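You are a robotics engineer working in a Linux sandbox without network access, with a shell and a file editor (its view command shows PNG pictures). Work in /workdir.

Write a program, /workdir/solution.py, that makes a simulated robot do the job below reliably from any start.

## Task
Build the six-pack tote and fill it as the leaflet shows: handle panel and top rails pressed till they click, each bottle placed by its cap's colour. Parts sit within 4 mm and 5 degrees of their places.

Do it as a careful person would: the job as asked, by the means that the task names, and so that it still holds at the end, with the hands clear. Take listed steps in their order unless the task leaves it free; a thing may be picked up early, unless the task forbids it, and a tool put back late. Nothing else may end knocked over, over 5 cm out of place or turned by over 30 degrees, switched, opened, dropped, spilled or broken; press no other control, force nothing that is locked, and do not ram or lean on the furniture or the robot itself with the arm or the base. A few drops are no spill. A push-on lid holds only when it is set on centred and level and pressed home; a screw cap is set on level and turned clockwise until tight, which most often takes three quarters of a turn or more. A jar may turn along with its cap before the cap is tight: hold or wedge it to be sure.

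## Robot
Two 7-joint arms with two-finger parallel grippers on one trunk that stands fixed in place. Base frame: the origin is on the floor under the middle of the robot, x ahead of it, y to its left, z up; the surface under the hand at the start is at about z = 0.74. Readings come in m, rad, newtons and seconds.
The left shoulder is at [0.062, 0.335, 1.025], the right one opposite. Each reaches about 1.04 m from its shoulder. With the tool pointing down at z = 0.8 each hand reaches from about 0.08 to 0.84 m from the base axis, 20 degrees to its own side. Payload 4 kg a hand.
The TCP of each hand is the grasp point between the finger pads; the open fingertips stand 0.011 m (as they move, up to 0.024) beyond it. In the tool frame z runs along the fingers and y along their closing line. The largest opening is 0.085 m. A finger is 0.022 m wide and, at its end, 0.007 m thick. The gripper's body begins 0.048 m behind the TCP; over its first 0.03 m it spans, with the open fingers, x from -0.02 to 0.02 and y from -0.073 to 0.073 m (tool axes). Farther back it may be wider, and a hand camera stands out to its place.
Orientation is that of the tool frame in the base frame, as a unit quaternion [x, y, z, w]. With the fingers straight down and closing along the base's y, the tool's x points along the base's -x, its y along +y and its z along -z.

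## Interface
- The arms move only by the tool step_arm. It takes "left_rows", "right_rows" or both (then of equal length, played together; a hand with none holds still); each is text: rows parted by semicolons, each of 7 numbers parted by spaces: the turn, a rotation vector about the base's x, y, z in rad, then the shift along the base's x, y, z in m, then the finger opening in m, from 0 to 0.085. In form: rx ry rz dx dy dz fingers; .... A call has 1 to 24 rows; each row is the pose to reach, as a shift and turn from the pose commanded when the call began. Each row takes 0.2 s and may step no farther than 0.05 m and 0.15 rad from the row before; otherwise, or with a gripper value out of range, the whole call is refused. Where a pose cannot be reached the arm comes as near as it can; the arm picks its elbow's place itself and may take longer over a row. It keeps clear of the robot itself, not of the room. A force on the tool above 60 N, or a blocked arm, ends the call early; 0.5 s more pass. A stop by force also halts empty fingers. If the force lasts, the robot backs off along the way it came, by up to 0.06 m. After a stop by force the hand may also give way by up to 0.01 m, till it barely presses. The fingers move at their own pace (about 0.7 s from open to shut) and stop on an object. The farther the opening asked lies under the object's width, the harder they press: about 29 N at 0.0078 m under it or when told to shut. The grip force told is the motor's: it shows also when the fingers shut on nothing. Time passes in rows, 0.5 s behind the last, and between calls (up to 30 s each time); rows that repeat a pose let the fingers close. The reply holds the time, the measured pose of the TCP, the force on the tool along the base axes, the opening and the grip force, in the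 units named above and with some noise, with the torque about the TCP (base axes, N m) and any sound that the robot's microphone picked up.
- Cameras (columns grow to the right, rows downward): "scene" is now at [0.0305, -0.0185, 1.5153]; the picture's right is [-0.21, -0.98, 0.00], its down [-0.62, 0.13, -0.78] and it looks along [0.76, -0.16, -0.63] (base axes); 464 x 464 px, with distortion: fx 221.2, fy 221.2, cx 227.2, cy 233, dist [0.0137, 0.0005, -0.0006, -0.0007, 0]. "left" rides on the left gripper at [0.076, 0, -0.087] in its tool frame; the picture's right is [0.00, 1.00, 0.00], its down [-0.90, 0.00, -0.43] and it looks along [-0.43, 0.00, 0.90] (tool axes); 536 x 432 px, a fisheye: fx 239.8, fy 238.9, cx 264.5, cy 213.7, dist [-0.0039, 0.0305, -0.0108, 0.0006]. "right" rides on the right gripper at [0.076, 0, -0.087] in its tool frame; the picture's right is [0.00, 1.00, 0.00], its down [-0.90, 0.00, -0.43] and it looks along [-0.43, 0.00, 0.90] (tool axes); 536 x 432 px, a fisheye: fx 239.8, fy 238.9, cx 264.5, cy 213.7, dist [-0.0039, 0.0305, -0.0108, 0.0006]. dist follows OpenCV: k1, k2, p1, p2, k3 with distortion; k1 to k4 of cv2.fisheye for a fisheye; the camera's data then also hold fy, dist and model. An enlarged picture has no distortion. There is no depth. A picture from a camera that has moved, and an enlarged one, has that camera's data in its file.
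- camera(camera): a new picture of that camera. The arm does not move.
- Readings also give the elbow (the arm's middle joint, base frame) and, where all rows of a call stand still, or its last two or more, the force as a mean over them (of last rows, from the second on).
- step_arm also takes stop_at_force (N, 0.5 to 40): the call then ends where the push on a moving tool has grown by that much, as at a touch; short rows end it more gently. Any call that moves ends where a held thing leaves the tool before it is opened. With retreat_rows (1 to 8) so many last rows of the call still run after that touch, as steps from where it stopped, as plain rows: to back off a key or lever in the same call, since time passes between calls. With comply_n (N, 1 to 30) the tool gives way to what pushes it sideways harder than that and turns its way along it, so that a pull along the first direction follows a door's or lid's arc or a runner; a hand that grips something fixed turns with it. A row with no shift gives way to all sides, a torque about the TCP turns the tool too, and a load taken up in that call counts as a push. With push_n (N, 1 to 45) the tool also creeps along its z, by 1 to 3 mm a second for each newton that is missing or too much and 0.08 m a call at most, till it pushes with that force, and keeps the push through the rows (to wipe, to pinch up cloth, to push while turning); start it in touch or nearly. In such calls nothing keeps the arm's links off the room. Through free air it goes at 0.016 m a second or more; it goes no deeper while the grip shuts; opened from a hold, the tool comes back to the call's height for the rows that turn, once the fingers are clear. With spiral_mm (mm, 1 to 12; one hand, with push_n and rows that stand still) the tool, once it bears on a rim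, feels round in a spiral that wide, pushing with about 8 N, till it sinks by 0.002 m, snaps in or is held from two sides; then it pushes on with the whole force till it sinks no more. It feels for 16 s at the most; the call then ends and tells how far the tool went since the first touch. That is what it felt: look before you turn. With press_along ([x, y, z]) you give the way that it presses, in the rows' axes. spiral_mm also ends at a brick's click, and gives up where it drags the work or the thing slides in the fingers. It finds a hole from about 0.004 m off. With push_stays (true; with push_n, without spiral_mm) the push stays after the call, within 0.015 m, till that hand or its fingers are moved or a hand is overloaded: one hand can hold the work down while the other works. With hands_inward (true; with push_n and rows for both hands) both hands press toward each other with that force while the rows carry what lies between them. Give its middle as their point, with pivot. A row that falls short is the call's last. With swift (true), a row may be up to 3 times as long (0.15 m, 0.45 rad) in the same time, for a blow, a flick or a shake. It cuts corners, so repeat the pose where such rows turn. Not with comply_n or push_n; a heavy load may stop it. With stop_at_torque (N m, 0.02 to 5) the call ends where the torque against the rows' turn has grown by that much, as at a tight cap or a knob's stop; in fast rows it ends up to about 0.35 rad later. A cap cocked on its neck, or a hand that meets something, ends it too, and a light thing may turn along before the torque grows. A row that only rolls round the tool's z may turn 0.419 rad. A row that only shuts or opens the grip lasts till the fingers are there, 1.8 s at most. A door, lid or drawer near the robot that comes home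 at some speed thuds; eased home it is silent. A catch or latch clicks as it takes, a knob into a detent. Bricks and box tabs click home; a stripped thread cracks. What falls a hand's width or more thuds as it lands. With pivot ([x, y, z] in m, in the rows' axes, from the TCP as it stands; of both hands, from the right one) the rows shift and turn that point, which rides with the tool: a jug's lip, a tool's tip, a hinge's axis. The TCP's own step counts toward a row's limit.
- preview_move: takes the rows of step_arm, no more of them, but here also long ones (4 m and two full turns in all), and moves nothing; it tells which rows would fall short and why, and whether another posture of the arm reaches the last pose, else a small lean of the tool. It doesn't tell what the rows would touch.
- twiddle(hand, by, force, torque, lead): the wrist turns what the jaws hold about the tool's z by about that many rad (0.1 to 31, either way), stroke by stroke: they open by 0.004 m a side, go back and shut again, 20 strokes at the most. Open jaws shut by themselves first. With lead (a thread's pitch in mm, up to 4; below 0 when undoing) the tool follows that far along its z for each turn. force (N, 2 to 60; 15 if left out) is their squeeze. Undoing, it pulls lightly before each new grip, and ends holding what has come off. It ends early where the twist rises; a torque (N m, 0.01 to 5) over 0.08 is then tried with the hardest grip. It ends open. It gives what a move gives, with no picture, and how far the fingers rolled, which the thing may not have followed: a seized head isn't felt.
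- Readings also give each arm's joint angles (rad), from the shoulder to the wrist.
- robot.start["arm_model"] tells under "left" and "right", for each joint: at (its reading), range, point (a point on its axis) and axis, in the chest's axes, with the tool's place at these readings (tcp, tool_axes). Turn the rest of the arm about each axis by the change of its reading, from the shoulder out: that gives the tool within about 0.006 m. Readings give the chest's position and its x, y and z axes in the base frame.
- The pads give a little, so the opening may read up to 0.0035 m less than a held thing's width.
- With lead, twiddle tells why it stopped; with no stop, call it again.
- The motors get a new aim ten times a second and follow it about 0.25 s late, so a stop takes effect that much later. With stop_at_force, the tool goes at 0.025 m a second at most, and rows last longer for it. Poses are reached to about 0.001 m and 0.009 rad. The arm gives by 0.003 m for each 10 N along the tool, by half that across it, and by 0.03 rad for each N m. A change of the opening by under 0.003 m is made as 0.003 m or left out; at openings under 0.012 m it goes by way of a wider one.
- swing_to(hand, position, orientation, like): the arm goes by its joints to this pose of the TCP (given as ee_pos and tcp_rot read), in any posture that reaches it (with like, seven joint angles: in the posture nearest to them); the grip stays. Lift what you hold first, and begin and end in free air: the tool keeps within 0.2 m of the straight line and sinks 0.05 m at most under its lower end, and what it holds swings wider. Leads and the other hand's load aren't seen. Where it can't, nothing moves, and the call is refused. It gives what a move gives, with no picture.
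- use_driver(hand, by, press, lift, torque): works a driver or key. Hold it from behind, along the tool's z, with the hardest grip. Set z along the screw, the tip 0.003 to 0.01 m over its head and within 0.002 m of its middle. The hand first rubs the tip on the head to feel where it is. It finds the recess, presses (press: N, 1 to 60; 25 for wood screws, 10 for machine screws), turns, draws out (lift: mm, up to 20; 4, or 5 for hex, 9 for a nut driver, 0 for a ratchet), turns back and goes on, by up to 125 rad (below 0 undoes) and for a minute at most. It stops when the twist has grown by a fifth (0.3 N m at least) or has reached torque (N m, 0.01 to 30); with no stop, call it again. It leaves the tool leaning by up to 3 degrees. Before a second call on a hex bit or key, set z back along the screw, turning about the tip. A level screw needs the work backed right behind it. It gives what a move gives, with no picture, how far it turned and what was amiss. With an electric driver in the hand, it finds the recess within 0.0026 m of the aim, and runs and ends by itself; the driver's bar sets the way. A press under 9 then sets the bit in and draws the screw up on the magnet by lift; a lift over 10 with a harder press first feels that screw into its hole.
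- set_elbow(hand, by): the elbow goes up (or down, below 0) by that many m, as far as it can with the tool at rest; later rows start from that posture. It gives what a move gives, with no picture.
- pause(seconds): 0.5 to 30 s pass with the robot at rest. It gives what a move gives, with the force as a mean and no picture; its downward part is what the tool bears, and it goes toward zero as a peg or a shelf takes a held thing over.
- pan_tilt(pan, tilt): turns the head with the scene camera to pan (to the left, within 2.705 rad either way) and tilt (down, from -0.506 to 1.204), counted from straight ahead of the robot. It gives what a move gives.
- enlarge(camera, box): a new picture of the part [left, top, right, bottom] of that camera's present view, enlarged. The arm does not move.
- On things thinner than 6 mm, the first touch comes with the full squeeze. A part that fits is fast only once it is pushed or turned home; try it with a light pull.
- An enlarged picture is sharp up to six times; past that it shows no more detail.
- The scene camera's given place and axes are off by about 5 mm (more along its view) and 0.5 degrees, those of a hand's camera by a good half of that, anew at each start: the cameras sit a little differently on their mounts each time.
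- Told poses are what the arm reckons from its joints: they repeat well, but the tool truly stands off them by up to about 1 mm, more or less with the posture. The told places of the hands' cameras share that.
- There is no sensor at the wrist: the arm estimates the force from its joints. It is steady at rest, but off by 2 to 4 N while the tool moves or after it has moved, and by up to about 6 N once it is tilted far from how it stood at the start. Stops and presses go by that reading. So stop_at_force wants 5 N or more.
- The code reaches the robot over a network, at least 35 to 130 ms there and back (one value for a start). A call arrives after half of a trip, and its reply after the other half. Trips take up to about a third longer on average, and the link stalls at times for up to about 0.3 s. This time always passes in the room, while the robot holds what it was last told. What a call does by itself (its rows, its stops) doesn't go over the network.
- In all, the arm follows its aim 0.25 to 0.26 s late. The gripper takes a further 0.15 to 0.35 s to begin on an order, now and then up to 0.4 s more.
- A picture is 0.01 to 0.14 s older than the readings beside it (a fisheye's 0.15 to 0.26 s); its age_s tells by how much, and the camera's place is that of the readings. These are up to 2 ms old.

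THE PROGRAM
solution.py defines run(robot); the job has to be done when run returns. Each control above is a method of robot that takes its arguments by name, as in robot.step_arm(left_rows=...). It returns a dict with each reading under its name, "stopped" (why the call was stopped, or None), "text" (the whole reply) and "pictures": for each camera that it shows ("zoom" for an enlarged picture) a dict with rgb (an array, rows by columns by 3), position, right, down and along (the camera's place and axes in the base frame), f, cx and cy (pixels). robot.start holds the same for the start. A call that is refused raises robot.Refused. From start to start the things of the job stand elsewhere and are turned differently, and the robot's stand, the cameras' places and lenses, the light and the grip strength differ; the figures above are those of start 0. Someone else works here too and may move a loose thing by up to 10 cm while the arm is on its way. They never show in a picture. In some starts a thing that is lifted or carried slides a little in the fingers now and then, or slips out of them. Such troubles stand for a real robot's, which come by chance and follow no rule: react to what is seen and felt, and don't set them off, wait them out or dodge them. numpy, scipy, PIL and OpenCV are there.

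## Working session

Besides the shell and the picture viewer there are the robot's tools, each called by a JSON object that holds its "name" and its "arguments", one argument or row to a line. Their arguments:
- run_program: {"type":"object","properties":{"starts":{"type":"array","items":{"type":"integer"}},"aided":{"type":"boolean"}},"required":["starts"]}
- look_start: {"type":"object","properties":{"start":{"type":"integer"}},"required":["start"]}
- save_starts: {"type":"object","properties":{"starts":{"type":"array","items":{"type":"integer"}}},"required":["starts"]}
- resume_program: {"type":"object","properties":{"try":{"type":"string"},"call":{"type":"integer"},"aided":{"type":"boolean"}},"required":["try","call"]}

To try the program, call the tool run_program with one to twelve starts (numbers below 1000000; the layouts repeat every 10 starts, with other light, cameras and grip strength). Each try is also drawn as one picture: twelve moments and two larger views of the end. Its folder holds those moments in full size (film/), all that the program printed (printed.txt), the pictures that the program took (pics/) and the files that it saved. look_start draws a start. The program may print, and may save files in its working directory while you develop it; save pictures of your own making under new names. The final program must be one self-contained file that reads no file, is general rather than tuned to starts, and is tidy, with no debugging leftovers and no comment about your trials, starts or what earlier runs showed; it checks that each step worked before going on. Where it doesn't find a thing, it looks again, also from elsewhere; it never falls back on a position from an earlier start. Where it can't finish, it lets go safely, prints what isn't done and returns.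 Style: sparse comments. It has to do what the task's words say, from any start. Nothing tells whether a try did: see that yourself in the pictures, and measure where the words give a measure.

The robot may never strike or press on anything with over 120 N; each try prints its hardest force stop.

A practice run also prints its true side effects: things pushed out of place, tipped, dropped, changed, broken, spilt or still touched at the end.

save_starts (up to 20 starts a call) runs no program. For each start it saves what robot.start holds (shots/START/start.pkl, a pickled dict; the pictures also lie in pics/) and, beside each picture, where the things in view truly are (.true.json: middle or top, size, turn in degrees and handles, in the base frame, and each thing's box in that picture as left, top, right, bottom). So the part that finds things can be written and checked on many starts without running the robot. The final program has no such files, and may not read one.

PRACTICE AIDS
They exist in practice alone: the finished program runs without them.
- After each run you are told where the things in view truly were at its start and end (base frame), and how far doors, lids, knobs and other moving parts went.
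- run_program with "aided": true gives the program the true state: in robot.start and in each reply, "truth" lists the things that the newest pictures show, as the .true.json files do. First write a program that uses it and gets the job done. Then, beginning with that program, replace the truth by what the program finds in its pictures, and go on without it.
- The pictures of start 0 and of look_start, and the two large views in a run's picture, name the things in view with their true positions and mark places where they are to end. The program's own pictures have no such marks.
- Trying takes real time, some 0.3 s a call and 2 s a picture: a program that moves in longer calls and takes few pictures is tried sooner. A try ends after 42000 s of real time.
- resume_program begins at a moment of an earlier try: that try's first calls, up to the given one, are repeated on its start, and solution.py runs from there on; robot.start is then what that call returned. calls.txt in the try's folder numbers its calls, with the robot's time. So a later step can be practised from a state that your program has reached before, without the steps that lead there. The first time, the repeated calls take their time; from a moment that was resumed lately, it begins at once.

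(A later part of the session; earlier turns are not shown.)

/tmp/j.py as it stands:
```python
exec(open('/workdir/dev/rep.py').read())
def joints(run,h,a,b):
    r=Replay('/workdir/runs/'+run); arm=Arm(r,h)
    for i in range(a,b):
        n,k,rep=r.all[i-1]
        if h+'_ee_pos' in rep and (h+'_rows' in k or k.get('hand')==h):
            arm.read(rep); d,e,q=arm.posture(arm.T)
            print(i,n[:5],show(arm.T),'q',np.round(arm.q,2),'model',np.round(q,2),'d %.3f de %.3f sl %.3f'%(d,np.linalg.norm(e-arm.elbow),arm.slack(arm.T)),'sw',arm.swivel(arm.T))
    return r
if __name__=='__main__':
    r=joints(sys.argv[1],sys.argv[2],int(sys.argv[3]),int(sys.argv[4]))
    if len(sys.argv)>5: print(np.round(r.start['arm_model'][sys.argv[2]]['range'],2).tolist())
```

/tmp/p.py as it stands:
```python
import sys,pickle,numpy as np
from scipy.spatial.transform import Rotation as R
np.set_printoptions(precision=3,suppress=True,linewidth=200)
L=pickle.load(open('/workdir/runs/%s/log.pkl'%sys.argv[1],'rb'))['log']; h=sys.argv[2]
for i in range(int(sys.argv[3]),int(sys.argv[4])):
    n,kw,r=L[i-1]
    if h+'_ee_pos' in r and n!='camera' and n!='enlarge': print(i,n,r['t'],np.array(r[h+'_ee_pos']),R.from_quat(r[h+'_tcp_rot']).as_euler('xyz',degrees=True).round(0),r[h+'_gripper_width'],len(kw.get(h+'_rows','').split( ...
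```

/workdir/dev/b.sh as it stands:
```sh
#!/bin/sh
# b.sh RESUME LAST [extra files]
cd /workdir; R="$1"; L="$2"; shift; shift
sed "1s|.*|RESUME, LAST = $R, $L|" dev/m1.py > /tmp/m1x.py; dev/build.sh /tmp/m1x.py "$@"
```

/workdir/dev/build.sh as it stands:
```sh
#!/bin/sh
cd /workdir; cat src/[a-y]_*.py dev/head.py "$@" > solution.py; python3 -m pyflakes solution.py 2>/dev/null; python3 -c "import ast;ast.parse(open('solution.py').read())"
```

```bash
cd /workdir; grep -E "AGAIN|DROP|MEET|STATE|CHECK" runs/035_start115/notes.txt | cut -c1-120; cp -r src src_v30; cat dev/inj.py; dev/b.sh None 99 dev/inj.py
```

```text
   0    0 MEET right 3.09 [634.6 110.1 896.3|172.72 -36.48 -22.28] [629.7 112.4 896.0|171.39 -56.53 -19.09] [690.3 87.6 
  22 1243 MEET left 1.61 [665.8 112.5 939.8|-48.19 -72.05 151.23] [646.7 124.0 1012.2|-123.66 -73.83 -132.89] [673.3 76.
  80 1329 CHECK plain slat [-0.16 -0.09 -0.32 -0.63  0.42  0.05]
  80 1329 STATE 6
# lets parts go on the way, to practise getting them back
INJ = dict(rows=None, picks=0, at=None)
_send, _take = Arm.send, Job.take
def send(self, poses, **options):
    if self.load and INJ['rows'] is not None:
        k = INJ['rows']; INJ['rows'] -= len(poses)
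        if k < len(poses) and not options:
            INJ['rows'] = None; k = max(k, 0)
            poses = (list(poses) + [poses[-1]] * 3)[:k + 3]
            rows = [[*Rotation.from_matrix(T[:3, :3] @ self.aim[:3, :3].T).as_rotvec(), *(T[:3, 3] - self.aim[:3, 3]), 0 if i < k else min(self.held_width + 0.008, WIDE)] for i, T in enumerate(poses)]
            self.read(self.robot.step_arm(**{self.name + "_rows": "; ".join(" ".join(f"{x:.5f}" for x in row) for row in rows[:24])}))
            self.aim = self.T; thing, self.load = self.load, None
            self.grip(0); self.load = thing
            note('LET', thing.name, thing.T); raise Slipped(self)
    return _send(self, poses, **options)
def take(self, thing, plan):
    if INJ['at'] is None:
        s = self.robot.start; p = next(iter(s['pictures'].values()))
        INJ['rng'] = rng = np.random.default_rng(int(p['f'] * 1e4) + SALT)
        a = int(rng.integers(*FIRST)); INJ['at'] = [a, a + int(rng.integers(1, 3))]; note('INJECT', INJ['at'])
    INJ['rows'] = None
    if not thing.fallen and (RAILS_TOO or thing.kind is not TOP_RAIL):
        INJ['picks'] += 1
        if INJ['picks'] in INJ['at']: INJ['rows'] = int(INJ['rng'].integers(*ROWS))
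    return _take(self, thing, plan)
Arm.send, Job.take = send, take
def before_step(job):
    global LAST
    if INJ['at'] and INJ['picks'] + 1 >= INJ['at'][1] and not any(t.fallen for t in job.things): LAST = min(LAST, job.done + 1)
SALT, FIRST, ROWS, RAILS_TOO = 0, (1, 6), (10, 28), False
```

{"name": "run_program", "arguments": {
  "starts": [120,121,123,125,126,127]
}}

```text
start 120: the program ran to its end; ended at 627 s after 275 calls; force stops 0; side effects: none; picture: runs/036_start120/film.png
truly, at the start (base frame, m): tote floor middle [0.705, -0.185, 0.748], turned -93.0 degrees; end panel middle [0.626, 0.095, 0.806], turned -79.0 degrees; cross divider middle [0.641, 0.02, 0.787], turned 11.0 degrees; end panel middle [0.618, 0.132, 0.806], turned -79.0 degrees; cross divider middle [0.633, 0.057, 0.787], turned 11.0 degrees; plain slat middle [0.75, -0.377, 0.762], turned 5.0 degrees; plain slat middle [0.753, -0.411, 0.762], turned 5.0 degrees; name slat middle [0.756, -0.445, 0.762], turned 5.0 degrees; name slat middle [0.759, -0.479, 0.762], turned 5.0 degrees; plain slat middle [0.762, -0.513, 0.762], turned 5.0 degrees; plain slat middle [0.765, -0.547, 0.762], turned 5.0 degrees; yellow-capped bottle middle [0.605, 0.323, 0.853], turned -170.0 degrees; red-capped bottle middle [0.695, 0.334, 0.853], turned -82.0 degrees; blue-capped bottle middle [0.883, 0.147, 0.853], turned 87.0 degrees; yellow-capped bottle middle [0.715, -0.686, 0.853], turned -84.0 degrees; red-capped bottle middle [0.828, -0.679, 0.853], turned 117.0 degrees
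truly, at the end (base frame, m): tote floor middle [0.613, -0.176, 0.748], turned -93.0 degrees; end panel middle [0.619, -0.064, 0.804], turned 87.0 degrees; cross divider middle [0.641, 0.019, 0.787], turned 12.0 degrees; end panel middle [0.608, -0.106, 0.802], turned -93.0 degrees; cross divider middle [0.633, 0.056, 0.787], turned 12.0 degrees; plain slat middle [0.75, -0.377, 0.762], turned 5.0 degrees; plain slat middle [0.753, -0.411, 0.762], turned 5.0 degrees; name slat middle [0.756, -0.445, 0.762], turned 5.0 degrees; name slat middle [0.759, -0.479, 0.762], turned 5.0 degrees; plain slat middle [0.762, -0.513, 0.762], turned 5.0 degrees; plain slat middle [0.765, -0.547, 0.762], turned 5.0 degrees; yellow-capped bottle middle [0.605, 0.323, 0.853], turned -170.0 degrees; red-capped bottle middle [0.695, 0.334, 0.853], turned -82.0 degrees; blue-capped bottle middle [0.883, 0.147, 0.853], turned 87.0 degrees; yellow-capped bottle middle [0.715, -0.686, 0.853], turned -84.0 degrees; red-capped bottle middle [0.828, -0.679, 0.853], turned 117.0 degrees
RuntimeError('gave up: the left arm has no free way')

start 121: the program ran to its end; ended at 822 s after 422 calls; force stops 0; side effects: tote end on the floor; picture: runs/036_start121/film.png
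truly, at the start (base frame, m): tote floor middle [0.719, -0.164, 0.748], turned -85.0 degrees; end panel middle [0.69, 0.112, 0.806], turned -78.0 degrees; cross divider middle [0.705, 0.038, 0.787], turned 12.0 degrees; end panel middle [0.682, 0.15, 0.806], turned -78.0 degrees; cross divider middle [0.697, 0.075, 0.787], turned 12.0 degrees; plain slat middle [0.622, -0.354, 0.762], turned 20.0 degrees; plain slat middle [0.634, -0.386, 0.762], turned 20.0 degrees; name slat middle [0.646, -0.418, 0.762], turned 20.0 degrees; name slat middle [0.658, -0.45, 0.762], turned 20.0 degrees; plain slat middle [0.669, -0.481, 0.762], turned 20.0 degrees; plain slat middle [0.681, -0.513, 0.762], turned 20.0 degrees; yellow-capped bottle middle [0.569, 0.321, 0.853], turned -101.0 degrees; red-capped bottle middle [0.689, 0.312, 0.853], turned -66.0 degrees; blue-capped bottle middle [0.895, 0.359, 0.853], turned 170.0 degrees; yellow-capped bottle middle [0.664, -0.603, 0.853], turned 84.0 degrees; red-capped bottle middle [0.862, -0.667, 0.853], turned 110.0 degrees
truly, at the end (base frame, m): tote floor middle [0.616, -0.152, 0.748], turned -86.0 degrees; end panel middle [0.608, -0.044, 0.804], turned 94.0 degrees; cross divider middle [0.705, 0.038, 0.787], turned 12.0 degrees; end panel middle [0.421, 0.051, 0.006], turned 49.0 degrees; cross divider middle [0.697, 0.075, 0.787], turned 12.0 degrees; plain slat middle [0.622, -0.354, 0.762], turned 20.0 degrees; plain slat middle [0.634, -0.386, 0.762], turned 20.0 degrees; name slat middle [0.646, -0.418, 0.762], turned 20.0 degrees; name slat middle [0.658, -0.45, 0.762], turned 20.0 degrees; plain slat middle [0.669, -0.481, 0.762], turned 20.0 degrees; plain slat middle [0.681, -0.513, 0.762], turned 20.0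 degrees; yellow-capped bottle middle [0.569, 0.321, 0.853], turned -101.0 degrees; red-capped bottle middle [0.689, 0.312, 0.853], turned -66.0 degrees; blue-capped bottle middle [0.895, 0.359, 0.853], turned 170.0 degrees; yellow-capped bottle middle [0.664, -0.603, 0.853], turned 84.0 degrees; red-capped bottle middle [0.862, -0.667, 0.853], turned 110.0 degrees
RuntimeError('gave up: the end panel was not where it had been')

start 123: the program ran to its end; ended at 1085 s after 524 calls; force stops 0; side effects: none; picture: runs/036_start123/film.png
truly, at the start (base frame, m): tote floor middle [0.72, -0.15, 0.748], turned -90.0 degrees; end panel middle [0.656, 0.132, 0.806], turned -102.0 degrees; cross divider middle [0.641, 0.058, 0.787], turned -12.0 degrees; end panel middle [0.664, 0.17, 0.806], turned -102.0 degrees; cross divider middle [0.648, 0.095, 0.787], turned -12.0 degrees; plain slat middle [0.736, -0.332, 0.762], turned 17.0 degrees; plain slat middle [0.747, -0.365, 0.762], turned 17.0 degrees; name slat middle [0.757, -0.397, 0.762], turned 17.0 degrees; name slat middle [0.767, -0.429, 0.762], turned 17.0 degrees; plain slat middle [0.777, -0.462, 0.762], turned 17.0 degrees; plain slat middle [0.787, -0.494, 0.762], turned 17.0 degrees; yellow-capped bottle middle [0.615, 0.392, 0.853], turned -91.0 degrees; red-capped bottle middle [0.695, 0.297, 0.853], turned -102.0 degrees; blue-capped bottle middle [0.864, 0.395, 0.853], turned 6.0 degrees; yellow-capped bottle middle [0.663, -0.592, 0.853], turned 15.0 degrees; red-capped bottle middle [0.862, -0.641, 0.853], turned -166.0 degrees
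truly, at the end (base frame, m): tote floor middle [0.61, -0.149, 0.748], turned -90.0 degrees; end panel middle [0.61, -0.04, 0.804], turned 90.0 degrees; cross divider middle [0.61, -0.184, 0.785], turned 0.0 degrees; end panel middle [0.61, -0.257, 0.804], turned -90.0 degrees; cross divider middle [0.613, -0.096, 0.759], turned 0.0 degrees; plain slat middle [0.736, -0.332, 0.762], turned 17.0 degrees; plain slat middle [0.747, -0.365, 0.762], turned 17.0 degrees; name slat middle [0.757, -0.397, 0.762], turned 17.0 degrees; name slat middle [0.767, -0.429, 0.762], turned 17.0 degrees; plain slat middle [0.777, -0.462, 0.762], turned 17.0 degrees; plain slat middle [0.787, -0.494, 0.762], turned 17.0 degrees; yellow-capped bottle middle [0.615, 0.392, 0.853], turned -91.0 degrees; red-capped bottle middle [0.695, 0.297, 0.853], turned -102.0 degrees; blue-capped bottle middle [0.864, 0.395, 0.853], turned 6.0 degrees; yellow-capped bottle middle [0.663, -0.592, 0.853], turned 15.0 degrees; red-capped bottle middle [0.862, -0.641, 0.853], turned -166.0 degrees
RuntimeError('gave up: the divider lies where no hand gets at it')

start 125: the program ran to its end; ended at 850 s after 534 calls; force stops 0; side effects: none; picture: runs/036_start125/film.png
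truly, at the start (base frame, m): tote floor middle [0.712, -0.169, 0.748], turned -91.0 degrees; end panel middle [0.714, 0.12, 0.806], turned -87.0 degrees; cross divider middle [0.718, 0.045, 0.787], turned 3.0 degrees; end panel middle [0.711, 0.158, 0.806], turned -87.0 degrees; cross divider middle [0.716, 0.083, 0.787], turned 3.0 degrees; plain slat middle [0.668, -0.367, 0.762], turned 16.0 degrees; plain slat middle [0.677, -0.399, 0.762], turned 16.0 degrees; name slat middle [0.686, -0.432, 0.762], turned 16.0 degrees; name slat middle [0.695, -0.465, 0.762], turned 16.0 degrees; plain slat middle [0.704, -0.498, 0.762], turned 16.0 degrees; plain slat middle [0.714, -0.53, 0.762], turned 16.0 degrees; yellow-capped bottle middle [0.568, 0.308, 0.853], turned 148.0 degrees; red-capped bottle middle [0.752, 0.312, 0.853], turned 154.0 degrees; blue-capped bottle middle [0.902, 0.304, 0.853], turned -15.0 degrees; yellow-capped bottle middle [0.707, -0.638, 0.853], turned -70.0 degrees; red-capped bottle middle [0.89, -0.6, 0.853], turned -133.0 degrees
truly, at the end (base frame, m): tote floor middle [0.62, -0.137, 0.748], turned -91.0 degrees; end panel middle [0.621, -0.029, 0.804], turned 89.0 degrees; cross divider middle [0.62, -0.102, 0.785], turned 179.0 degrees; end panel middle [0.618, -0.246, 0.804], turned -91.0 degrees; cross divider middle [0.619, -0.172, 0.785], turned -1.0 degrees; plain slat middle [0.668, -0.367, 0.762], turned 16.0 degrees; plain slat middle [0.677, -0.399, 0.762], turned 16.0 degrees; name slat middle [0.686, -0.432, 0.762], turned 16.0 degrees; name slat middle [0.695, -0.465, 0.762], turned 16.0 degrees; plain slat middle [0.704, -0.498, 0.762], turned 16.0 degrees; plain slat middle [0.714, -0.53, 0.762], turned 16.0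 degrees; yellow-capped bottle middle [0.568, 0.308, 0.853], turned 148.0 degrees; red-capped bottle middle [0.752, 0.312, 0.853], turned 154.0 degrees; blue-capped bottle middle [0.902, 0.304, 0.853], turned -15.0 degrees; yellow-capped bottle middle [0.707, -0.638, 0.853], turned -70.0 degrees; red-capped bottle middle [0.89, -0.6, 0.853], turned -133.0 degrees

start 126: the program ran to its end; ended at 499 s after 256 calls; force stops 0; side effects: none; picture: runs/036_start126/film.png
truly, at the start (base frame, m): tote floor middle [0.733, -0.151, 0.748], turned -90.0 degrees; end panel middle [0.72, 0.088, 0.806], turned -93.0 degrees; cross divider middle [0.716, 0.012, 0.787], turned -3.0 degrees; end panel middle [0.722, 0.126, 0.806], turned -93.0 degrees; cross divider middle [0.718, 0.05, 0.787], turned -3.0 degrees; plain slat middle [0.723, -0.31, 0.762], turned 1.0 degrees; plain slat middle [0.723, -0.344, 0.762], turned 1.0 degrees; name slat middle [0.724, -0.378, 0.762], turned 1.0 degrees; name slat middle [0.724, -0.412, 0.762], turned 1.0 degrees; plain slat middle [0.724, -0.446, 0.762], turned 1.0 degrees; plain slat middle [0.725, -0.48, 0.762], turned 1.0 degrees; yellow-capped bottle middle [0.602, 0.361, 0.853], turned -152.0 degrees; red-capped bottle middle [0.713, 0.268, 0.853], turned 153.0 degrees; blue-capped bottle middle [0.949, 0.232, 0.853], turned -177.0 degrees; yellow-capped bottle middle [0.685, -0.607, 0.853], turned -58.0 degrees; red-capped bottle middle [0.89, -0.555, 0.853], turned 22.0 degrees
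truly, at the end (base frame, m): tote floor middle [0.609, -0.15, 0.748], turned -90.0 degrees; end panel middle [0.609, -0.042, 0.804], turned 90.0 degrees; cross divider middle [0.716, 0.012, 0.787], turned -3.0 degrees; end panel middle [0.584, -0.093, 0.838], turned -93.0 degrees; cross divider middle [0.718, 0.05, 0.787], turned -3.0 degrees; plain slat middle [0.723, -0.31, 0.762], turned 1.0 degrees; plain slat middle [0.723, -0.344, 0.762], turned 1.0 degrees; name slat middle [0.724, -0.378, 0.762], turned 1.0 degrees; name slat middle [0.724, -0.412, 0.762], turned 1.0 degrees; plain slat middle [0.724, -0.446, 0.762], turned 1.0 degrees; plain slat middle [0.725, -0.48, 0.762], turned 1.0 degrees; yellow-capped bottle middle [0.602, 0.361, 0.853], turned -152.0 degrees; red-capped bottle middle [0.713, 0.268, 0.853], turned 153.0 degrees; blue-capped bottle middle [0.949, 0.232, 0.853], turned -177.0 degrees; yellow-capped bottle middle [0.685, -0.607, 0.853], turned -58.0 degrees; red-capped bottle middle [0.89, -0.555, 0.853], turned 22.0 degrees
RuntimeError('gave up: the right arm has no free way')

start 127: the program ran to its end; ended at 826 s after 515 calls; force stops 0; side effects: none; picture: runs/036_start127/film.png
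truly, at the start (base frame, m): tote floor middle [0.747, -0.148, 0.748], turned -95.0 degrees; end panel middle [0.674, 0.111, 0.806], turned -75.0 degrees; cross divider middle [0.693, 0.037, 0.787], turned 15.0 degrees; end panel middle [0.664, 0.148, 0.806], turned -75.0 degrees; cross divider middle [0.683, 0.074, 0.787], turned 15.0 degrees; plain slat middle [0.794, -0.349, 0.762], turned -21.0 degrees; plain slat middle [0.782, -0.381, 0.762], turned -21.0 degrees; name slat middle [0.77, -0.413, 0.762], turned -21.0 degrees; name slat middle [0.758, -0.445, 0.762], turned -21.0 degrees; plain slat middle [0.746, -0.477, 0.762], turned -21.0 degrees; plain slat middle [0.733, -0.508, 0.762], turned -21.0 degrees; yellow-capped bottle middle [0.614, 0.316, 0.853], turned 98.0 degrees; red-capped bottle middle [0.7, 0.289, 0.853], turned -102.0 degrees; blue-capped bottle middle [0.909, 0.249, 0.853], turned -120.0 degrees; yellow-capped bottle middle [0.708, -0.612, 0.853], turned -80.0 degrees; red-capped bottle middle [0.938, -0.55, 0.853], turned -44.0 degrees
truly, at the end (base frame, m): tote floor middle [0.614, -0.139, 0.748], turned -95.0 degrees; end panel middle [0.624, -0.031, 0.804], turned 85.0 degrees; cross divider middle [0.611, -0.174, 0.785], turned -5.0 degrees; end panel middle [0.604, -0.247, 0.804], turned -95.0 degrees; cross divider middle [0.617, -0.104, 0.785], turned -5.0 degrees; plain slat middle [0.794, -0.35, 0.762], turned -21.0 degrees; plain slat middle [0.782, -0.382, 0.762], turned -21.0 degrees; name slat middle [0.77, -0.413, 0.762], turned -21.0 degrees; name slat middle [0.757, -0.445, 0.762], turned -21.0 degrees; plain slat middle [0.745, -0.477, 0.762], turned -21.0 degrees; plain slat middle [0.684, -0.146, 0.772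], turned 85.0 degrees; yellow-capped bottle middle [0.614, 0.316, 0.853], turned 98.0 degrees; red-capped bottle middle [0.7, 0.289, 0.853], turned -102.0 degrees; blue-capped bottle middle [0.909, 0.249, 0.853], turned -120.0 degrees; yellow-capped bottle middle [0.708, -0.612, 0.853], turned -80.0 degrees; red-capped bottle middle [0.938, -0.55, 0.853], turned -44.0 degrees
```

```bash
cd /workdir; for s in 120 121 123 126; do echo == $s; grep -E "AGAIN|DROP|LET|MOVED|TROUBLE|DONE|DIRECT|PICK|MEET|DRAG|options|found|STATE [lt]" runs/036_start$s/notes.txt | cut -c1-170; done; python3 - <<'E'
import cv2,numpy as np
ims=[cv2.imread('/workdir/runs/036_start%d/film.png'%s)[600:,:] for s in (120,121,123,126)]
ims=[np.hstack([i[:,120:520],i[:,712:1210]]) for i in ims]
cv2.imwrite('/tmp/m.png',np.vstack([np.hstack(ims[:2]),np.hstack(ims[2:])]))
E
```

```text
== 120
 177  300 LET end panel [613.2 -116.5 800.4|-0.32 -0.21 3.00]
 177  300 AGAIN the end panel has slipped in the fingers
 184  314 STATE l2
 204  348 STATE t2
 206  348 options [1.56 0.93 3.34 3.48 0.74 0.92]
 206  348 PICK left 0.84 12.00 [515.5 -100.9 805.0|135.13 -14.61 11.34]
 218  407 AGAIN the left arm has flipped over
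 220  407 options [1.13 1.61 3.3  0.39 3.86 0.81]
 220  407 PICK left 0.79 12.00 [515.5 -100.9 805.0|135.13 -14.61 11.34]
 231  453 AGAIN the left arm has flipped over
 233  453 options [1.49 2.39 3.36 3.72 1.27 0.83]
 233  453 PICK left 1.31 12.00 [515.5 -100.9 805.0|-135.13 14.61 -168.66]
 234  462 AGAIN the left arm has no free way
 236  462 options [2.47 3.16 3.9  0.97 2.89 1.08]
 236  462 PICK left 1.09 12.00 [515.5 -100.9 805.0|135.13 -14.61 11.34]
 248  520 AGAIN the left arm has flipped over
 250  520 options [3.63 3.3  3.65 2.8  1.23 3.4 ]
 250  520 PICK left 1.17 12.00 [515.5 -100.9 805.0|135.13 -14.61 11.34]
 262  564 AGAIN the left arm has flipped over
 264  564 options [4.27 2.85 4.12 4.22 1.21 1.38]
 264  564 PICK left 1.66 12.00 [513.6 -99.7 806.1|61.71 -39.17 127.69]
 265  573 AGAIN the left arm has no free way
 267  573 options [3.67 2.96 3.74 4.13 1.14 1.77]
 267  573 PICK left 1.42 12.00 [515.5 -100.9 805.0|-135.13 14.61 -168.66]
 268  588 AGAIN the left arm has no free way
 271  588 options [4.   3.75 4.41 1.52 1.79 1.99]
 271  588 PICK left 1.77 12.00 [513.6 -99.7 806.1|61.71 -39.17 127.69]
 272  611 AGAIN the left arm has no free way
 274  611 options [1.42 2.85 3.89 1.33 1.38 1.68]
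 274  611 PICK left 1.69 12.00 [513.6 -99.7 806.1|61.71 -39.17 127.69]
 275  626 AGAIN the left arm has no free way
== 121
  71  120 DROP top rail [570.6 -95.9 770.6|0.07 0.08 90.95] 0.00
  71  120 AGAIN the top rail has slipped in the fingers
  77  131 STATE l2
  88  155 STATE t2
  99  185 DROP top rail [575.3 -96.3 770.1|0.08 0.07 89.72] 0.00
  99  185 AGAIN the top rail has slipped in the fingers
 105  197 STATE l4
 116  221 STATE t4
 128  252 DROP top rail [573.6 -92.6 770.5|-0.16 0.17 95.76] 0.00
 128  252 AGAIN the top rail has slipped in the fingers
 134  264 STATE l6
 145  289 STATE t6
 158  322 AGAIN the top rail was not where it had been
 315  579 LET end panel [649.8 -78.4 828.5|-0.14 -0.18 7.60]
 315  579 AGAIN the end panel has slipped in the fingers
 320  590 STATE l9
 335  624 STATE t9
 336  624 DIRECT left 1.04
 344  645 AGAIN the end panel was not where it had been
 348  655 STATE l11
 360  682 STATE t11
 361  682 DIRECT left 1.07
 367  700 AGAIN the end panel was not where it had been
 371  710 STATE l13
 384  736 STATE t13
 386  736 DIRECT left 1.57
 392  754 AGAIN the end panel was not where it had been
 396  764 STATE l15
 414  802 STATE t15
 416  802 DIRECT left 1.99
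 422  822 AGAIN the end panel was not where it had been
== 123
  60   91 MOVED leaflet False 0.68 [872.0 -132.0 740.0|0.00 0.00 0.00] [982.6 -76.4 739.2|-0.01 0.02 -10.16]
 308  481 LET divider [614.8 -85.8 836.4|-0.01 -0.08 -1.77]
 308  481 AGAIN the divider has slipped in the fingers
 313  491 STATE l2
 345  570 STATE t2
 346  570 options []
 346  570 DRAG right False [ 39.52 -21.52   0.  ] [524.4 -65.7 785.1|180.00 -8.00 61.44]
 356  622 STATE l3
 373  654 STATE t3
 373  654 options []
 373  654 DRAG left False [29.87  2.77  0.  ] [526.4 -93.5 784.2|180.00 0.00 -84.70]
 388  702 STATE l4
 404  732 STATE t4
 404  732 options []
 404  732 DRAG right False [-34.44 -28.96   0.  ] [726.9 -51.5 786.8|-180.00 -28.00 85.06]
 417  776 STATE l5
 434  808 STATE t5
 434  808 options []
 434  808 DRAG right False [ 38.22 -46.25   0.  ] [579.5 -78.8 789.9|180.00 -8.00 84.56]
 444  843 AGAIN the divider cannot be taken up again
 447  849 STATE l7
 464  882 STATE t7
 465  882 options []
 465  882 DRAG right False [ 39.19 -45.43   0.  ] [578.2 -79.1 791.3|-180.00 -8.00 85.78]
 478  926 STATE l8
 495  960 STATE t8
 495  960 options []
 495  960 DRAG right False [-44.     9.44   0.  ] [697.0 -114.5 784.6|180.00 -8.00 32.90]
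 501  989 AGAIN the divider was not where it had been
 506  998 options []
 506  998 DRAG right True [  6.22 -44.57   0.  ] [645.9 -98.8 785.1|180.00 0.00 90.00]
 512 1025 AGAIN the divider was not where it had been
 518 1034 options []
 518 1034 AGAIN the divider lies where no hand gets at it
 520 1034 options []
 520 1034 AGAIN the divider lies where no hand gets at it
 522 1034 options []
 522 1034 AGAIN the divider lies where no hand gets at it
 524 1034 options []
 524 1034 AGAIN the divider lies where no hand gets at it
== 126
 204  350 LET end panel [729.2 -88.8 883.4|-0.03 0.05 -1.22]
 204  350 AGAIN the end panel has slipped in the fingers
 209  361 STATE l2
 215  361 MOVED top rail False 0.03 [798.3 -98.7 740.2|-0.00 0.00 -135.43] [870.3 -104.7 740.2|0.00 -0.00 -144.05]
 245  448 STATE t2
 246  448 DIRECT right 0.84
 247  470 AGAIN the right arm has no free way
 249  470 DIRECT right 0.50
 250  480 AGAIN the right arm has no free way
 252  480 DIRECT right 0.63
 253  490 AGAIN the right arm has no free way
 255  490 DIRECT right 0.63
 256  499 AGAIN the right arm has no free way
```

```bash
cd /workdir; sed -n '/def lose/,$p' src/g_bench.py | head -120; cat src/c_x_fallen.py
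```

```text
    def lose(self, thing):
        thing.base = thing.seat = thing.bound = None
        thing.fallen, thing.fitted = True, False
        self.things.remove(thing)
        self.lost.append(thing)

    def track(self, thing):
        """Finds how a part has come to rest after a fall."""
        shape, known, overview, fell_at = thing.shape, self.around(), self.overview(), thing.T
        relief, views = Relief(known, self.height), []
        likely = [thing.origin] + landings(shape, fell_at, relief)
        for heading, lean, trace in ((45, 22, thing.trace), (0, 40, thing.trace), (90, 15, ())):
            clues = [Clues(overview, shape.colour, known, *trace)] + [Clues(view, shape.colour, known) for view in views]
            guess = rummage(shape, clues, relief, self.rng, likely)[:1]
            spot = apply(guess[0] if guess and coverage(shape, clues, guess) > 4e-4 else fell_at, shape.ball[0])
            spot[2] = min(spot[2], self.height + 0.06)
            box = spot + np.array(list(product((-0.13, 0.13), (-0.13, 0.13), (-0.03, 0.06))))
            fresh = [self.eyes.look("scene", box)]
            for arm in self.arms.values():
                with suppress(Trouble):
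                    self.peer(arm, spot, -heading * arm.side, lean, 0.22)
                    fresh.append(self.eyes.look(arm.name, box))
                self.park(arm)
            clues += [Clues(view, shape.colour, known) for view in fresh]
            views += fresh
            guesses = [T @ flip for T in rummage(shape, clues, relief, self.rng, likely) for flip in shape.unlike]
            support = self.match(thing, views, likely + guesses, 80)
            if support > 0.8 or support > 0.65 and coverage(shape, clues, [thing.T]) > 8e-4:
                self.match(thing, views, [thing.T @ flip for flip in shape.unlike])
                self.settle(thing, views)
                note("TRACKED", thing.name, thing.T, coverage(shape, clues, [thing.T]) * 1e4)
                thing.T = max((thing.T @ flip for flip in shape.flips[0]), key=lambda T: T[2, 2])
                if thing.kind is NAMED:
                    self.read_name(thing, views)
                if (thing.kind is TOP_RAIL or thing.round) and thing.T[2, 2] > 0.995 and thing.T[2, 3] < self.height + 4 * MM:
                    thing.T, thing.fallen = flat(*thing.T[:2, 3], self.height, yaw_of(thing.T)), False
                self.lost.remove(thing)
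                return self.things.append(thing)
            thing.T = fell_at
        raise Trouble(f"the {thing.name} is not to be seen")

    def review(self):
        """Looks whether the things still stand where they did, and finds those that do not."""
        self.park_free()
        if self.lost:
            self.locate(self.floor)
            tote = self.family(self.floor)
            view = self.eyes.look("scene", together(tote).corners())
            locked = any(thing.kind is HANDLE_PANEL and thing.fitted for thing in tote)
            for thing in () if locked else tote[1:]:
                body = Body(thing.pieces, thing.T, spread(1.5, 1.5, 1, 1, 1, 1))
                fit([view], [body], self.around(thing), (4, 1.5), spacing=4)
                note("still", thing.name, body.support, body.seen)
                if body.support < 0.3 and body.seen > 60:
                    self.lose(thing)
        view = self.overview()
        for thing in self.at_rest():
            if not thing.base:
                things = self.family(thing)
                body = together(things, ON_TABLE * 0.3)
                fit([view], [body], self.around(*things), (2,), spacing=3)
                if body.support < 0.72 and body.seen > 25:
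                    if not self.locate(thing) and thing.kind and body.support < 0.4:
                        self.lose(thing)
                    if thing in self.lost or apart(thing.origin, thing.T)[0] > 5:
                        note("MOVED", thing.name, thing in self.lost, body.support, thing.origin, thing.T)
        for thing in self.lost[:]:
            self.track(thing)
        for thing in self.at_rest():
            thing.origin, thing.trace = thing.T, (view, thing.placed())

    def at_rest(self):
        return [t for t in self.things if not t.fallen and all(t is not arm.load for arm in self.arms.values())]

    def read_cap(self, bottle):
        rim = apply(bottle.T, [about(2, a) @ (r * MM, 0, z * MM) for a in np.arange(16) * np.pi / 8 for r, z in ((9, 228), (14, 226))])
        view = self.eyes.look("scene", rim)
        r, g, b = np.log(view.colours(view.project(rim)) / view.white + 4).mean(0)
        hues = {"yellow": (r + g) / 2 - b, "red": 1.3 * (r - g), "blue": b - r}
        bottle.kind = BOTTLES[max(hues, key=hues.get)]
        if bottle.name != bottle.kind.name or sorted(hues.values())[1] > 0.7 * max(hues.values()):
            note("CAP", bottle.name, hues)
        bottle.name, bottle.pieces = bottle.kind.name, bottle_pieces(bottle.shape.colour)

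    def survey(self):
        self.things = []
        for arm in self.arms.values():
            arm.send([shifted(arm.aim, s * ((0.42, 0.3 * arm.side, 1.15) - arm.aim[:3, 3])) for s in np.linspace(0, 1, 15)[1:]])
            arm.swing(arm.rest)
        self.find_table()
        x, y, z = self.top.mean(0) - self.eyes.place("scene")[:3, 3]
        self.robot.pan_tilt(pan=np.arctan2(y, x), tilt=np.arctan2(-z, np.hypot(x, y)))
        self.find_table()

        def rack(name, shape, kinds, pitch, foot):
            base = Thing(name, shape, level)
            return [base] + [part(kind, level @ flat(0, (i - (len(kinds) - 1) / 2) * pitch, foot, 0), base)
                             for i, kind in enumerate(kinds)]

        level = flat(*self.top.mean(0))
        self.floor = Thing("floor", FLOOR, shifted(level, FLOOR_HEIGHT * MM * UP))
        self.leaflet = Thing("leaflet", LEAFLET, level)
        groups = [rack("panel rack", PANEL_RACK, [CROSS_DIVIDER] * 2 + [END_PANEL] * 2 + [HANDLE_PANEL], 0.038, 0.018),
                  rack("slat rack", SLAT_RACK, [PLAIN] * 2 + [NAMED] * 2 + [PLAIN] * 2, 0.034, 0.006), [self.floor], [self.leaflet]]
        groups += [[part(kind, level)] for kind in 2 * list(BOTTLES.values()) + 2 * [TOP_RAIL]]
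        view = self.overview()
        for things in groups:
            if self.seek(things, view, self.taken(view), pieces_of(self.things)) < 0.3 and not self.hunt(things):
                raise Trouble(f"a {things[0].name} is not to be seen")
            self.things += things
        for things in groups:
            if things[0] is not self.leaflet and self.measure(things, [view], reach=(12, 4, 1.5)) < 0.65 and not self.hunt(things):
                raise Trouble(f"a {things[0].name} is not to be seen")
        self.floor.T = self.floor.T @ flat(0, 0, 0, wrap(yaw_of(self.floor.T), 180) - yaw_of(self.floor.T))
        self.calibrate()
        for thing, *_ in groups:
            self.find(thing)
            if thing.round:
                self.read_cap(thing)

# ---------------------------------------------------------------- finding a part that has fallen

def sample(image, pixels, outside):
    return cv2.remap(image, pixels.astype(np.float32), None, cv2.INTER_NEAREST, borderValue=outside)


class Relief:
    """A map of the height of whatever stands on the table."""
    CORNER, CELL, SIZE = np.array([0.3, -1.0]), 0.003, (340, 600)

    def __init__(self, pieces, level):
        cells = np.dstack(np.meshgrid(*map(np.arange, self.SIZE))).reshape(-1, 2)
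        sky = np.array([0.7, 0, 1000])
        share = cast(sky, np.c_[self.CORNER + self.CELL * cells, np.full(len(cells), level)], pieces)[0]
        self.level = level
        self.heights = (sky[2] + np.minimum(share, 1) * (level - sky[2])).reshape(self.SIZE[::-1]).astype(np.float32)

    def rise(self, points):
        """How far each set of points has to go up to rest on the relief."""
        return (sample(self.heights, (points[..., :2] - self.CORNER) / self.CELL, self.level) - points[..., 2]).max(1)


class Clues:
    """How much each pixel of an enlarged view speaks for or against a part of some colour."""

    def __init__(self, view, colour, known, earlier=None, vacated=()):
        self.view, self.eye = view, view.T[:3, 3]
        rays = view.rays(np.dstack(np.meshgrid(*map(np.arange, view.size)))[::2, ::2])
        pieces = known + view.blockers
        depth, which = (a.reshape(rays.shape[:2]) for a in cast(self.eye, self.eye + rays.reshape(-1, 3), pieces))
        same = np.array([shape.colour not in ("table", "green" if colour == "wood" else "wood") for shape, _ in pieces] + [True])

        def grown(mask, by):
            return cv2.resize(cv2.dilate(mask.astype(np.uint8), np.ones((by, by))), view.size.tolist()) > 0

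        like = 2 * view.likeness(view.image, colour) - 1
        self.votes = np.where(grown(same[which], 3), np.minimum(like, 0), like)
        if earlier:
            low, high = (shrink(earlier.image, np.ones((2, 2))) for shrink in (cv2.erode, cv2.dilate))
            change = np.maximum(low - view.image, view.image - high).max(2) / view.white.mean()
            self.votes = np.where(grown(view.cover(vacated), 11), self.votes, np.minimum(like, np.interp(change, (3, 12), (-0.4, 1))))
        self.votes[view.cover(view.blockers)] = 0
        self.depth = cv2.resize(np.minimum(depth, 9).astype(np.float32), view.size.tolist(), interpolation=cv2.INTER_NEAREST)
        self.range = np.median(depth[depth < 9]) if (depth < 9).any() else 1
        sure = cv2.GaussianBlur(self.votes, (0, 0), 1.5)[::2, ::2] > 0.3
        self.spots = self.eye + rays[sure] * np.minimum(depth, 1.2 * self.range)[sure, None]

    def rate(self, points, normals, blur):
        """The area of clues that each set of surface points covers."""
        votes = cv2.GaussianBlur(self.votes.astype(np.float32), (0, 0), blur * self.view.f[0] / self.range)
        out = points - self.eye.astype(np.float32)
        distance = np.linalg.norm(out, axis=2)
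        pixels = self.view.pixels(out @ self.view.T[:3, :3].astype(np.float32))
        facing = np.maximum(-(normals * out).sum(2), 0) * (distance < sample(self.depth, pixels, 0) + 0.008)
        return (sample(votes, pixels, 0) * facing / distance ** 3).sum(1) * self.range ** 2


def coverage(shape, clues, poses):
    poses = np.array(poses)
    points, normals = (v @ poses[:, :3, :3].transpose(0, 2, 1) for v in shape.skin)
    return sum(c.rate(points + poses[:, None, :3, 3], normals, 2 * MM) for c in clues)


def landings(shape, T, relief):
    """Poses of a part that has dropped straight down from T and leans more or less to one side."""
    poses = [tilted(T, (0, 0, shape.hull[:, 2].min()), lean, "x") for lean in (0, -10, 10, -22, 22, -35, 35)]
    return [shifted(T, relief.rise(apply(T, shape.skin[0] * (0.95, 0, 1))[None])[0] * UP) for T in poses]


def rummage(shape, clues, relief, rng, likely, count=6):
    """Some poses, the best first, in which a part rests on the relief and covers the clues."""
    spots, middle = np.vstack([c.spots for c in clues]), shape.ball[0]
    skin = [v.astype(np.float32) for v in (shape.skin[0] - middle, shape.skin[1])]
    if not len(spots):
        return []

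    def rate(R, places, blur):
        points, normals = (v @ R.as_matrix().transpose(0, 2, 1).astype(np.float32) for v in skin)
        places = places * (1, 1, 0)
        places[:, 2] = relief.rise(points * (0.96, 0.96, 1) + places[:, None])
        return sum(c.rate(points + places[:, None].astype(np.float32), normals, blur) for c in clues), places

    def jolt(n, yaw, tilt):
        tilts = rng.normal(size=(n, 3)) * (1, 1, 0) * tilt * (rng.random((n, 1)) < 0.5)
        return Rotation.from_rotvec(tilts * DEG) * Rotation.from_rotvec(rng.normal(size=(n, 1)) * yaw * DEG * UP)

    n = 6000
    sides = np.array([turn("x", 90), turn("x", -90)] * 4 + [turn(*way) for way in (("x", 0), ("x", 180), ("y", 90), ("y", -90))])
    seeds = np.array(likely)[rng.integers(len(likely), size=n // 2)]
    R = Rotation.concatenate([jolt(3 * n, 360, 25) * Rotation.from_matrix(sides[rng.integers(len(sides), size=3 * n)]),
                              jolt(len(seeds), 12, 8) * Rotation.from_matrix(seeds[:, :3, :3])])
    places = np.vstack([spots[rng.integers(len(spots), size=3 * n)], seeds[:, :3] @ np.r_[middle, 1]])
    places += 0.02 * rng.normal(size=places.shape)
    scores = rate(R, places, 0.01)[0]
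    for keep, step in ((600, 14), (400, 10), (200, 8), (200, 6), (120, 4), (80, 3), (60, 2), (60, 1.5), (40, 1)):
        parents, children = np.repeat(np.argsort(-scores)[:keep], n // keep), n // keep
        moves = np.arange(len(parents))[:, None] % children > 0
        R = jolt(len(parents), step * moves, step * moves) * R[parents]
        scores, places = rate(R, places[parents] + step * MM * moves * rng.normal(size=(len(parents), 3)), (1 + step / 2) * MM)
        best = scores.reshape(keep, -1).argmax(1) + np.arange(keep) * children
        R, places, scores = R[best], places[best], scores[best]
    found = []
    for i in np.argsort(-scores):
        T = pose(places[i], R[i].as_matrix()) @ pose(-middle)
        if all(np.linalg.norm(apply(T @ flip, shape.hull) - apply(other, shape.hull), axis=1).max() > 0.015
               for other in found for flip in sum(shape.flips, [])):
            found.append(T)
    return found[:count]
```

View /tmp/m.png

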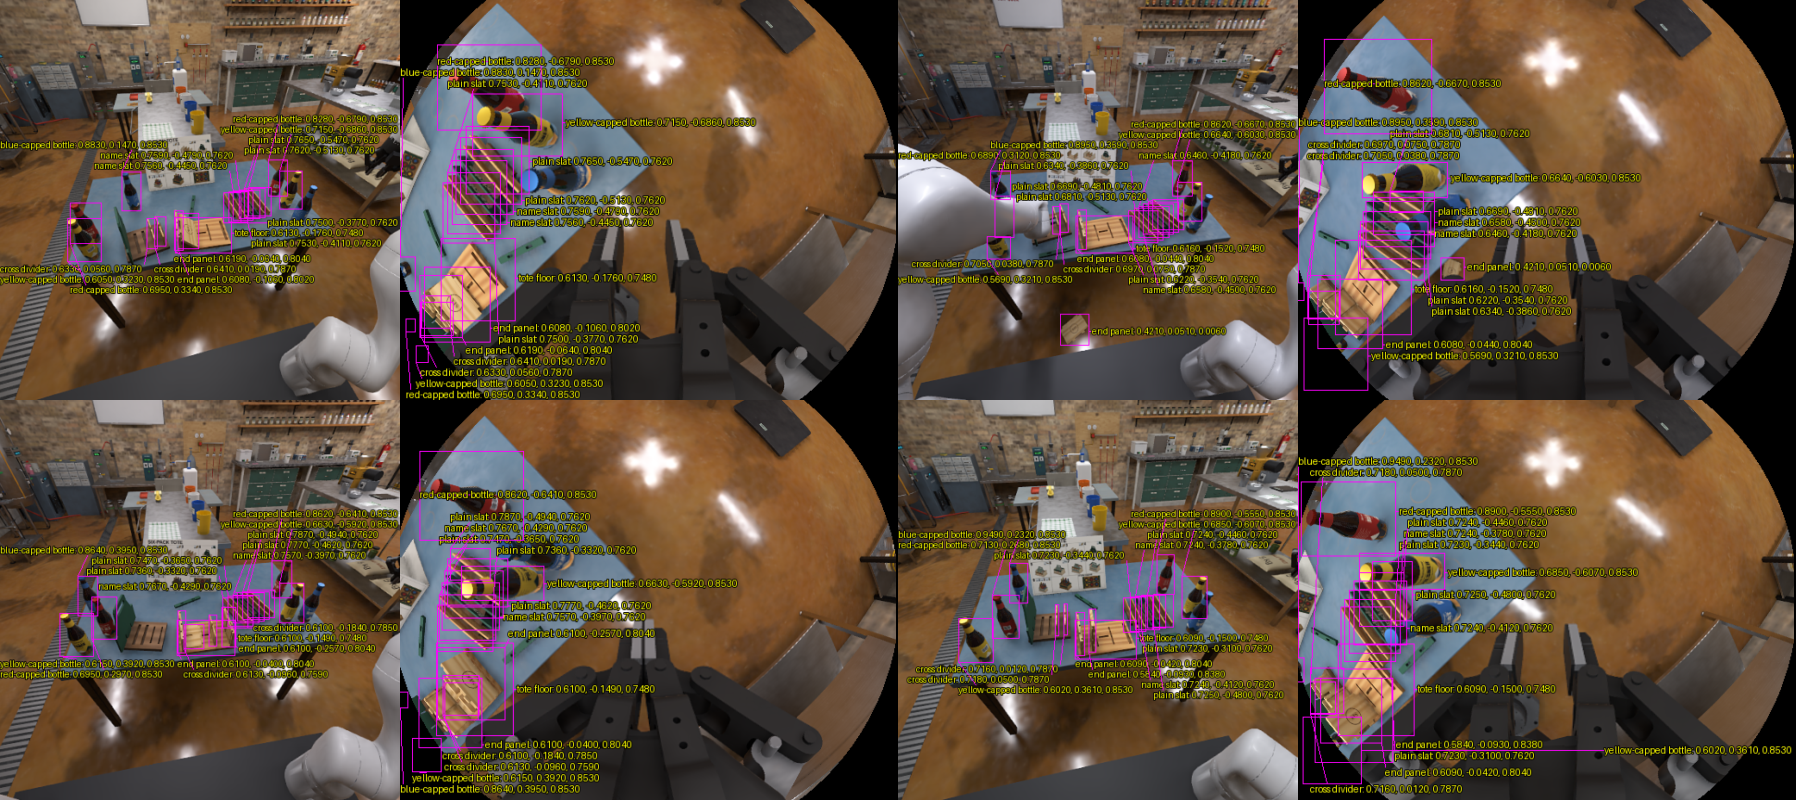

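```bash
cd /workdir; python3 /tmp/j.py 036_start120 left 205 218; python3 /tmp/p.py 036_start120 left 205 218; awk '$1>=305 && $1<=345' runs/036_start121/notes.txt | cut -c1-170;  python3 /tmp/p.py 036_start121 left 312 322; grep -E "TRACKED" runs/036_start12[06]/notes.txt
```

```text
207 step_ [470.1 770.1 1120.7] rpy [-179.73  -17.71   41.71] q [-0.66  0.48  0.32  1.05 -0.21  1.33  0.22] model [-0.83  0.46 -0.    1.06 -0.03  1.31  0.11] d 0.637 de 0.029 sl 0.088 sw 0
208 step_ [487.1 331.1 993.1] rpy [156.58 -17.46  26.03] q [-0.28  0.11 -0.04  2.06 -0.56  0.66  0.26] model [-0.23  0.1   0.    2.07 -0.56  0.66  0.24] d 0.386 de 0.003 sl 0.007 sw 40
209 step_ [501.8 -70.7 877.0] rpy [135.41 -14.85  10.98] q [-0.15  0.97 -1.08  1.99 -1.   -0.34  0.64] model [ 0.54  0.63 -0.    2.01 -2.02  0.47  1.29] d 0.404 de 0.241 sl 0.025 sw 0
210 set_e [501.9 -70.3 876.7] rpy [135.42 -14.7   11.04] q [ 0.2   0.69 -0.45  2.    0.85 -0.25 -1.45] model [ 0.53  0.63 -0.    2.01 -2.02  0.47  1.29] d 0.404 de 0.087 sl 0.025 sw 0
211 step_ [502.1 -71.5 836.7] rpy [135.42 -14.7   11.04] q [ 0.31  0.75 -0.3   2.02  0.78 -0.38 -1.38] model [ 0.54  0.72 -0.    2.02 -2.2   0.52  1.49] d 0.400 de 0.066 sl 0.030 sw 0
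212 set_e [501.3 -71.6 836.6] rpy [135.42 -14.7   11.04] q [ 0.4   0.74 -0.16  2.02  0.88 -0.45 -1.52] model [ 0.54  0.72  0.    2.03 -2.2   0.52  1.49] d 0.399 de 0.038 sl 0.030 sw 0
213 step_ [501.5 -70.5 876.5] rpy [135.42 -14.7   11.04] q [ 0.33  0.65 -0.26  2.    1.03 -0.34 -1.68] model [ 0.53  0.63 -0.    2.01 -2.02  0.47  1.29] d 0.403 de 0.052 sl 0.025 sw 0
214 step_ [485.7 367.4 1004.2] rpy [158.6  -17.69  27.12] q [-0.12  0.1   0.22  2.02  2.61 -0.74 -2.87] model [-0.31  0.1  -0.    2.03 -0.5   0.72  0.22] d 0.400 de 0.007 sl 0.005 sw 40
215 step_ [470.7 769.2 1120.1] rpy [-179.74  -17.71   41.82] q [-0.41  0.55  0.85  1.06  2.62 -1.4  -2.74] model [-0.83  0.46 -0.    1.06 -0.03  1.31  0.1 ] d 0.636 de 0.090 sl 0.089 sw 0
216 set_e [470.9 769.0 1120.5] rpy [-179.62  -17.75   41.69] q [-0.66  0.48  0.32  1.05  2.93 -1.33 -2.92] model [-0.83  0.46  0.    1.06 -0.02  1.31  0.1 ] d 0.636 de 0.029 sl 0.089 sw 0
217 step_ [469.8 770.4 1120.4] rpy [-179.62  -17.75   41.69] q [-0.66  0.48  0.33  1.05  2.93 -1.33 -2.92] model [-0.83  0.46 -0.    1.06 -0.03  1.31  0.11] d 0.636 de 0.030 sl 0.089 sw 0
207 step_arm 369.2 [0.47  0.77  1.121] [-180.  -18.   42.] 0.024 2
208 step_arm 373.2 [0.487 0.331 0.993] [157. -17.  26.] 0.024 12
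209 step_arm 376.1 [ 0.502 -0.071  0.877] [135. -15.  11.] 0.024 11
210 set_elbow 381.3 [ 0.502 -0.07   0.877] [135. -15.  11.] 0.024 1
211 step_arm 383.1 [ 0.502 -0.071  0.837] [135. -15.  11.] 0.024 2
212 set_elbow 384.3 [ 0.501 -0.072  0.837] [135. -15.  11.] 0.024 1
213 step_arm 385.5 [ 0.501 -0.07   0.876] [135. -15.  11.] 0.024 2
214 step_arm 389.6 [0.486 0.367 1.004] [159. -18.  27.] 0.024 12
215 step_arm 392.4 [0.471 0.769 1.12 ] [-180.  -18.   42.] 0.024 11
216 set_elbow 394.3 [0.471 0.769 1.121] [-180.  -18.   42.] 0.024 1
217 step_arm 395.8 [0.47 0.77 1.12] [-180.  -18.   42.] 0.024 1
 305  562 approach end panel 0.94 0.99 [-0.47 -0.29 -0.45  0.04 -0.11 -0.09]
 308  567 took 11.90 36.30 [ 0.24  0.12 -0.35  0.06 -0.23 -0.01]
 314  578 TEXT heard: thud
 315  579 TEXT heard: thud
 315  579 LET end panel [649.8 -78.4 828.5|-0.14 -0.18 7.60]
 315  579 AGAIN the end panel has slipped in the fingers
 320  590 STATE l9
 322  590 still end panel 0.90 226
 334  621 TEXT right hand out of reach, approached as far as the arm can: row 8 (row 8: joint 6 at its end (1 is at the shoulder); short by 0.037 m and 0.0 rad)
 335  624 marks [55.  3.  2.  1. -0.] 0
 335  624 match end panel 0.92 117 [681.5 149.3 804.7|-0.28 0.48 11.40]
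 335  624 marks [56. 55. 49. 47.] 2
 335  624 match end panel 0.93 116 [682.3 149.3 804.7|-0.17 1.06 11.36]
 335  624 TRACKED end panel [681.4 149.0 758.0|-0.17 1.06 11.36] [-11.84]
 335  624 STATE t9
 336  624 DIRECT left 1.04
 344  645 marks [ -9. -10. -19. -19.] 2
 344  645 marks [ -5.  -7.  -9. -10. -11.] 5
 344  645 match end panel 0.34 51 [704.8 157.0 803.6|-178.59 -1.01 -167.61]
 344  645 approach end panel 0 0 [ 0. -0.  0.  0.  0. -0.]
 344  645 STATE e10
 344  645 AGAIN the end panel was not where it had been
312 step_arm 575.2 [ 0.577 -0.015  0.991] [-180.  -40.    9.] 0.0119 3
313 step_arm 576.7 [ 0.566 -0.089  0.991] [-180.  -40.    8.] 0.0119 4
314 step_arm 577.9 [ 0.566 -0.089  0.924] [180. -40.   8.] 0.0204 3
315 step_arm 579.3 [ 0.566 -0.089  0.923] [180. -40.   8.] 0.0 2
316 step_arm 580.3 [ 0.566 -0.089  0.923] [180. -40.   8.] 0.0 2
317 step_arm 581.7 [ 0.566 -0.089  0.923] [180. -40.   8.] 0.0119 2
318 step_arm 583.5 [ 0.566 -0.088  0.974] [180. -40.   8.] 0.0119 6
319 step_arm 587.3 [0.517 0.36  1.05 ] [-180.  -28.   25.] 0.0119 12
320 step_arm 590.1 [0.469 0.77  1.119] [180. -18.  42.] 0.0119 11
runs/036_start120/notes.txt: 204  348 TRACKED end panel [605.6 -139.0 768.8|-43.05 -0.14 -2.62] [140.41]
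runs/036_start126/notes.txt: 245  448 TRACKED end panel [633.4 -94.8 836.9|155.85 -89.56 -158.60] [160.89]
```

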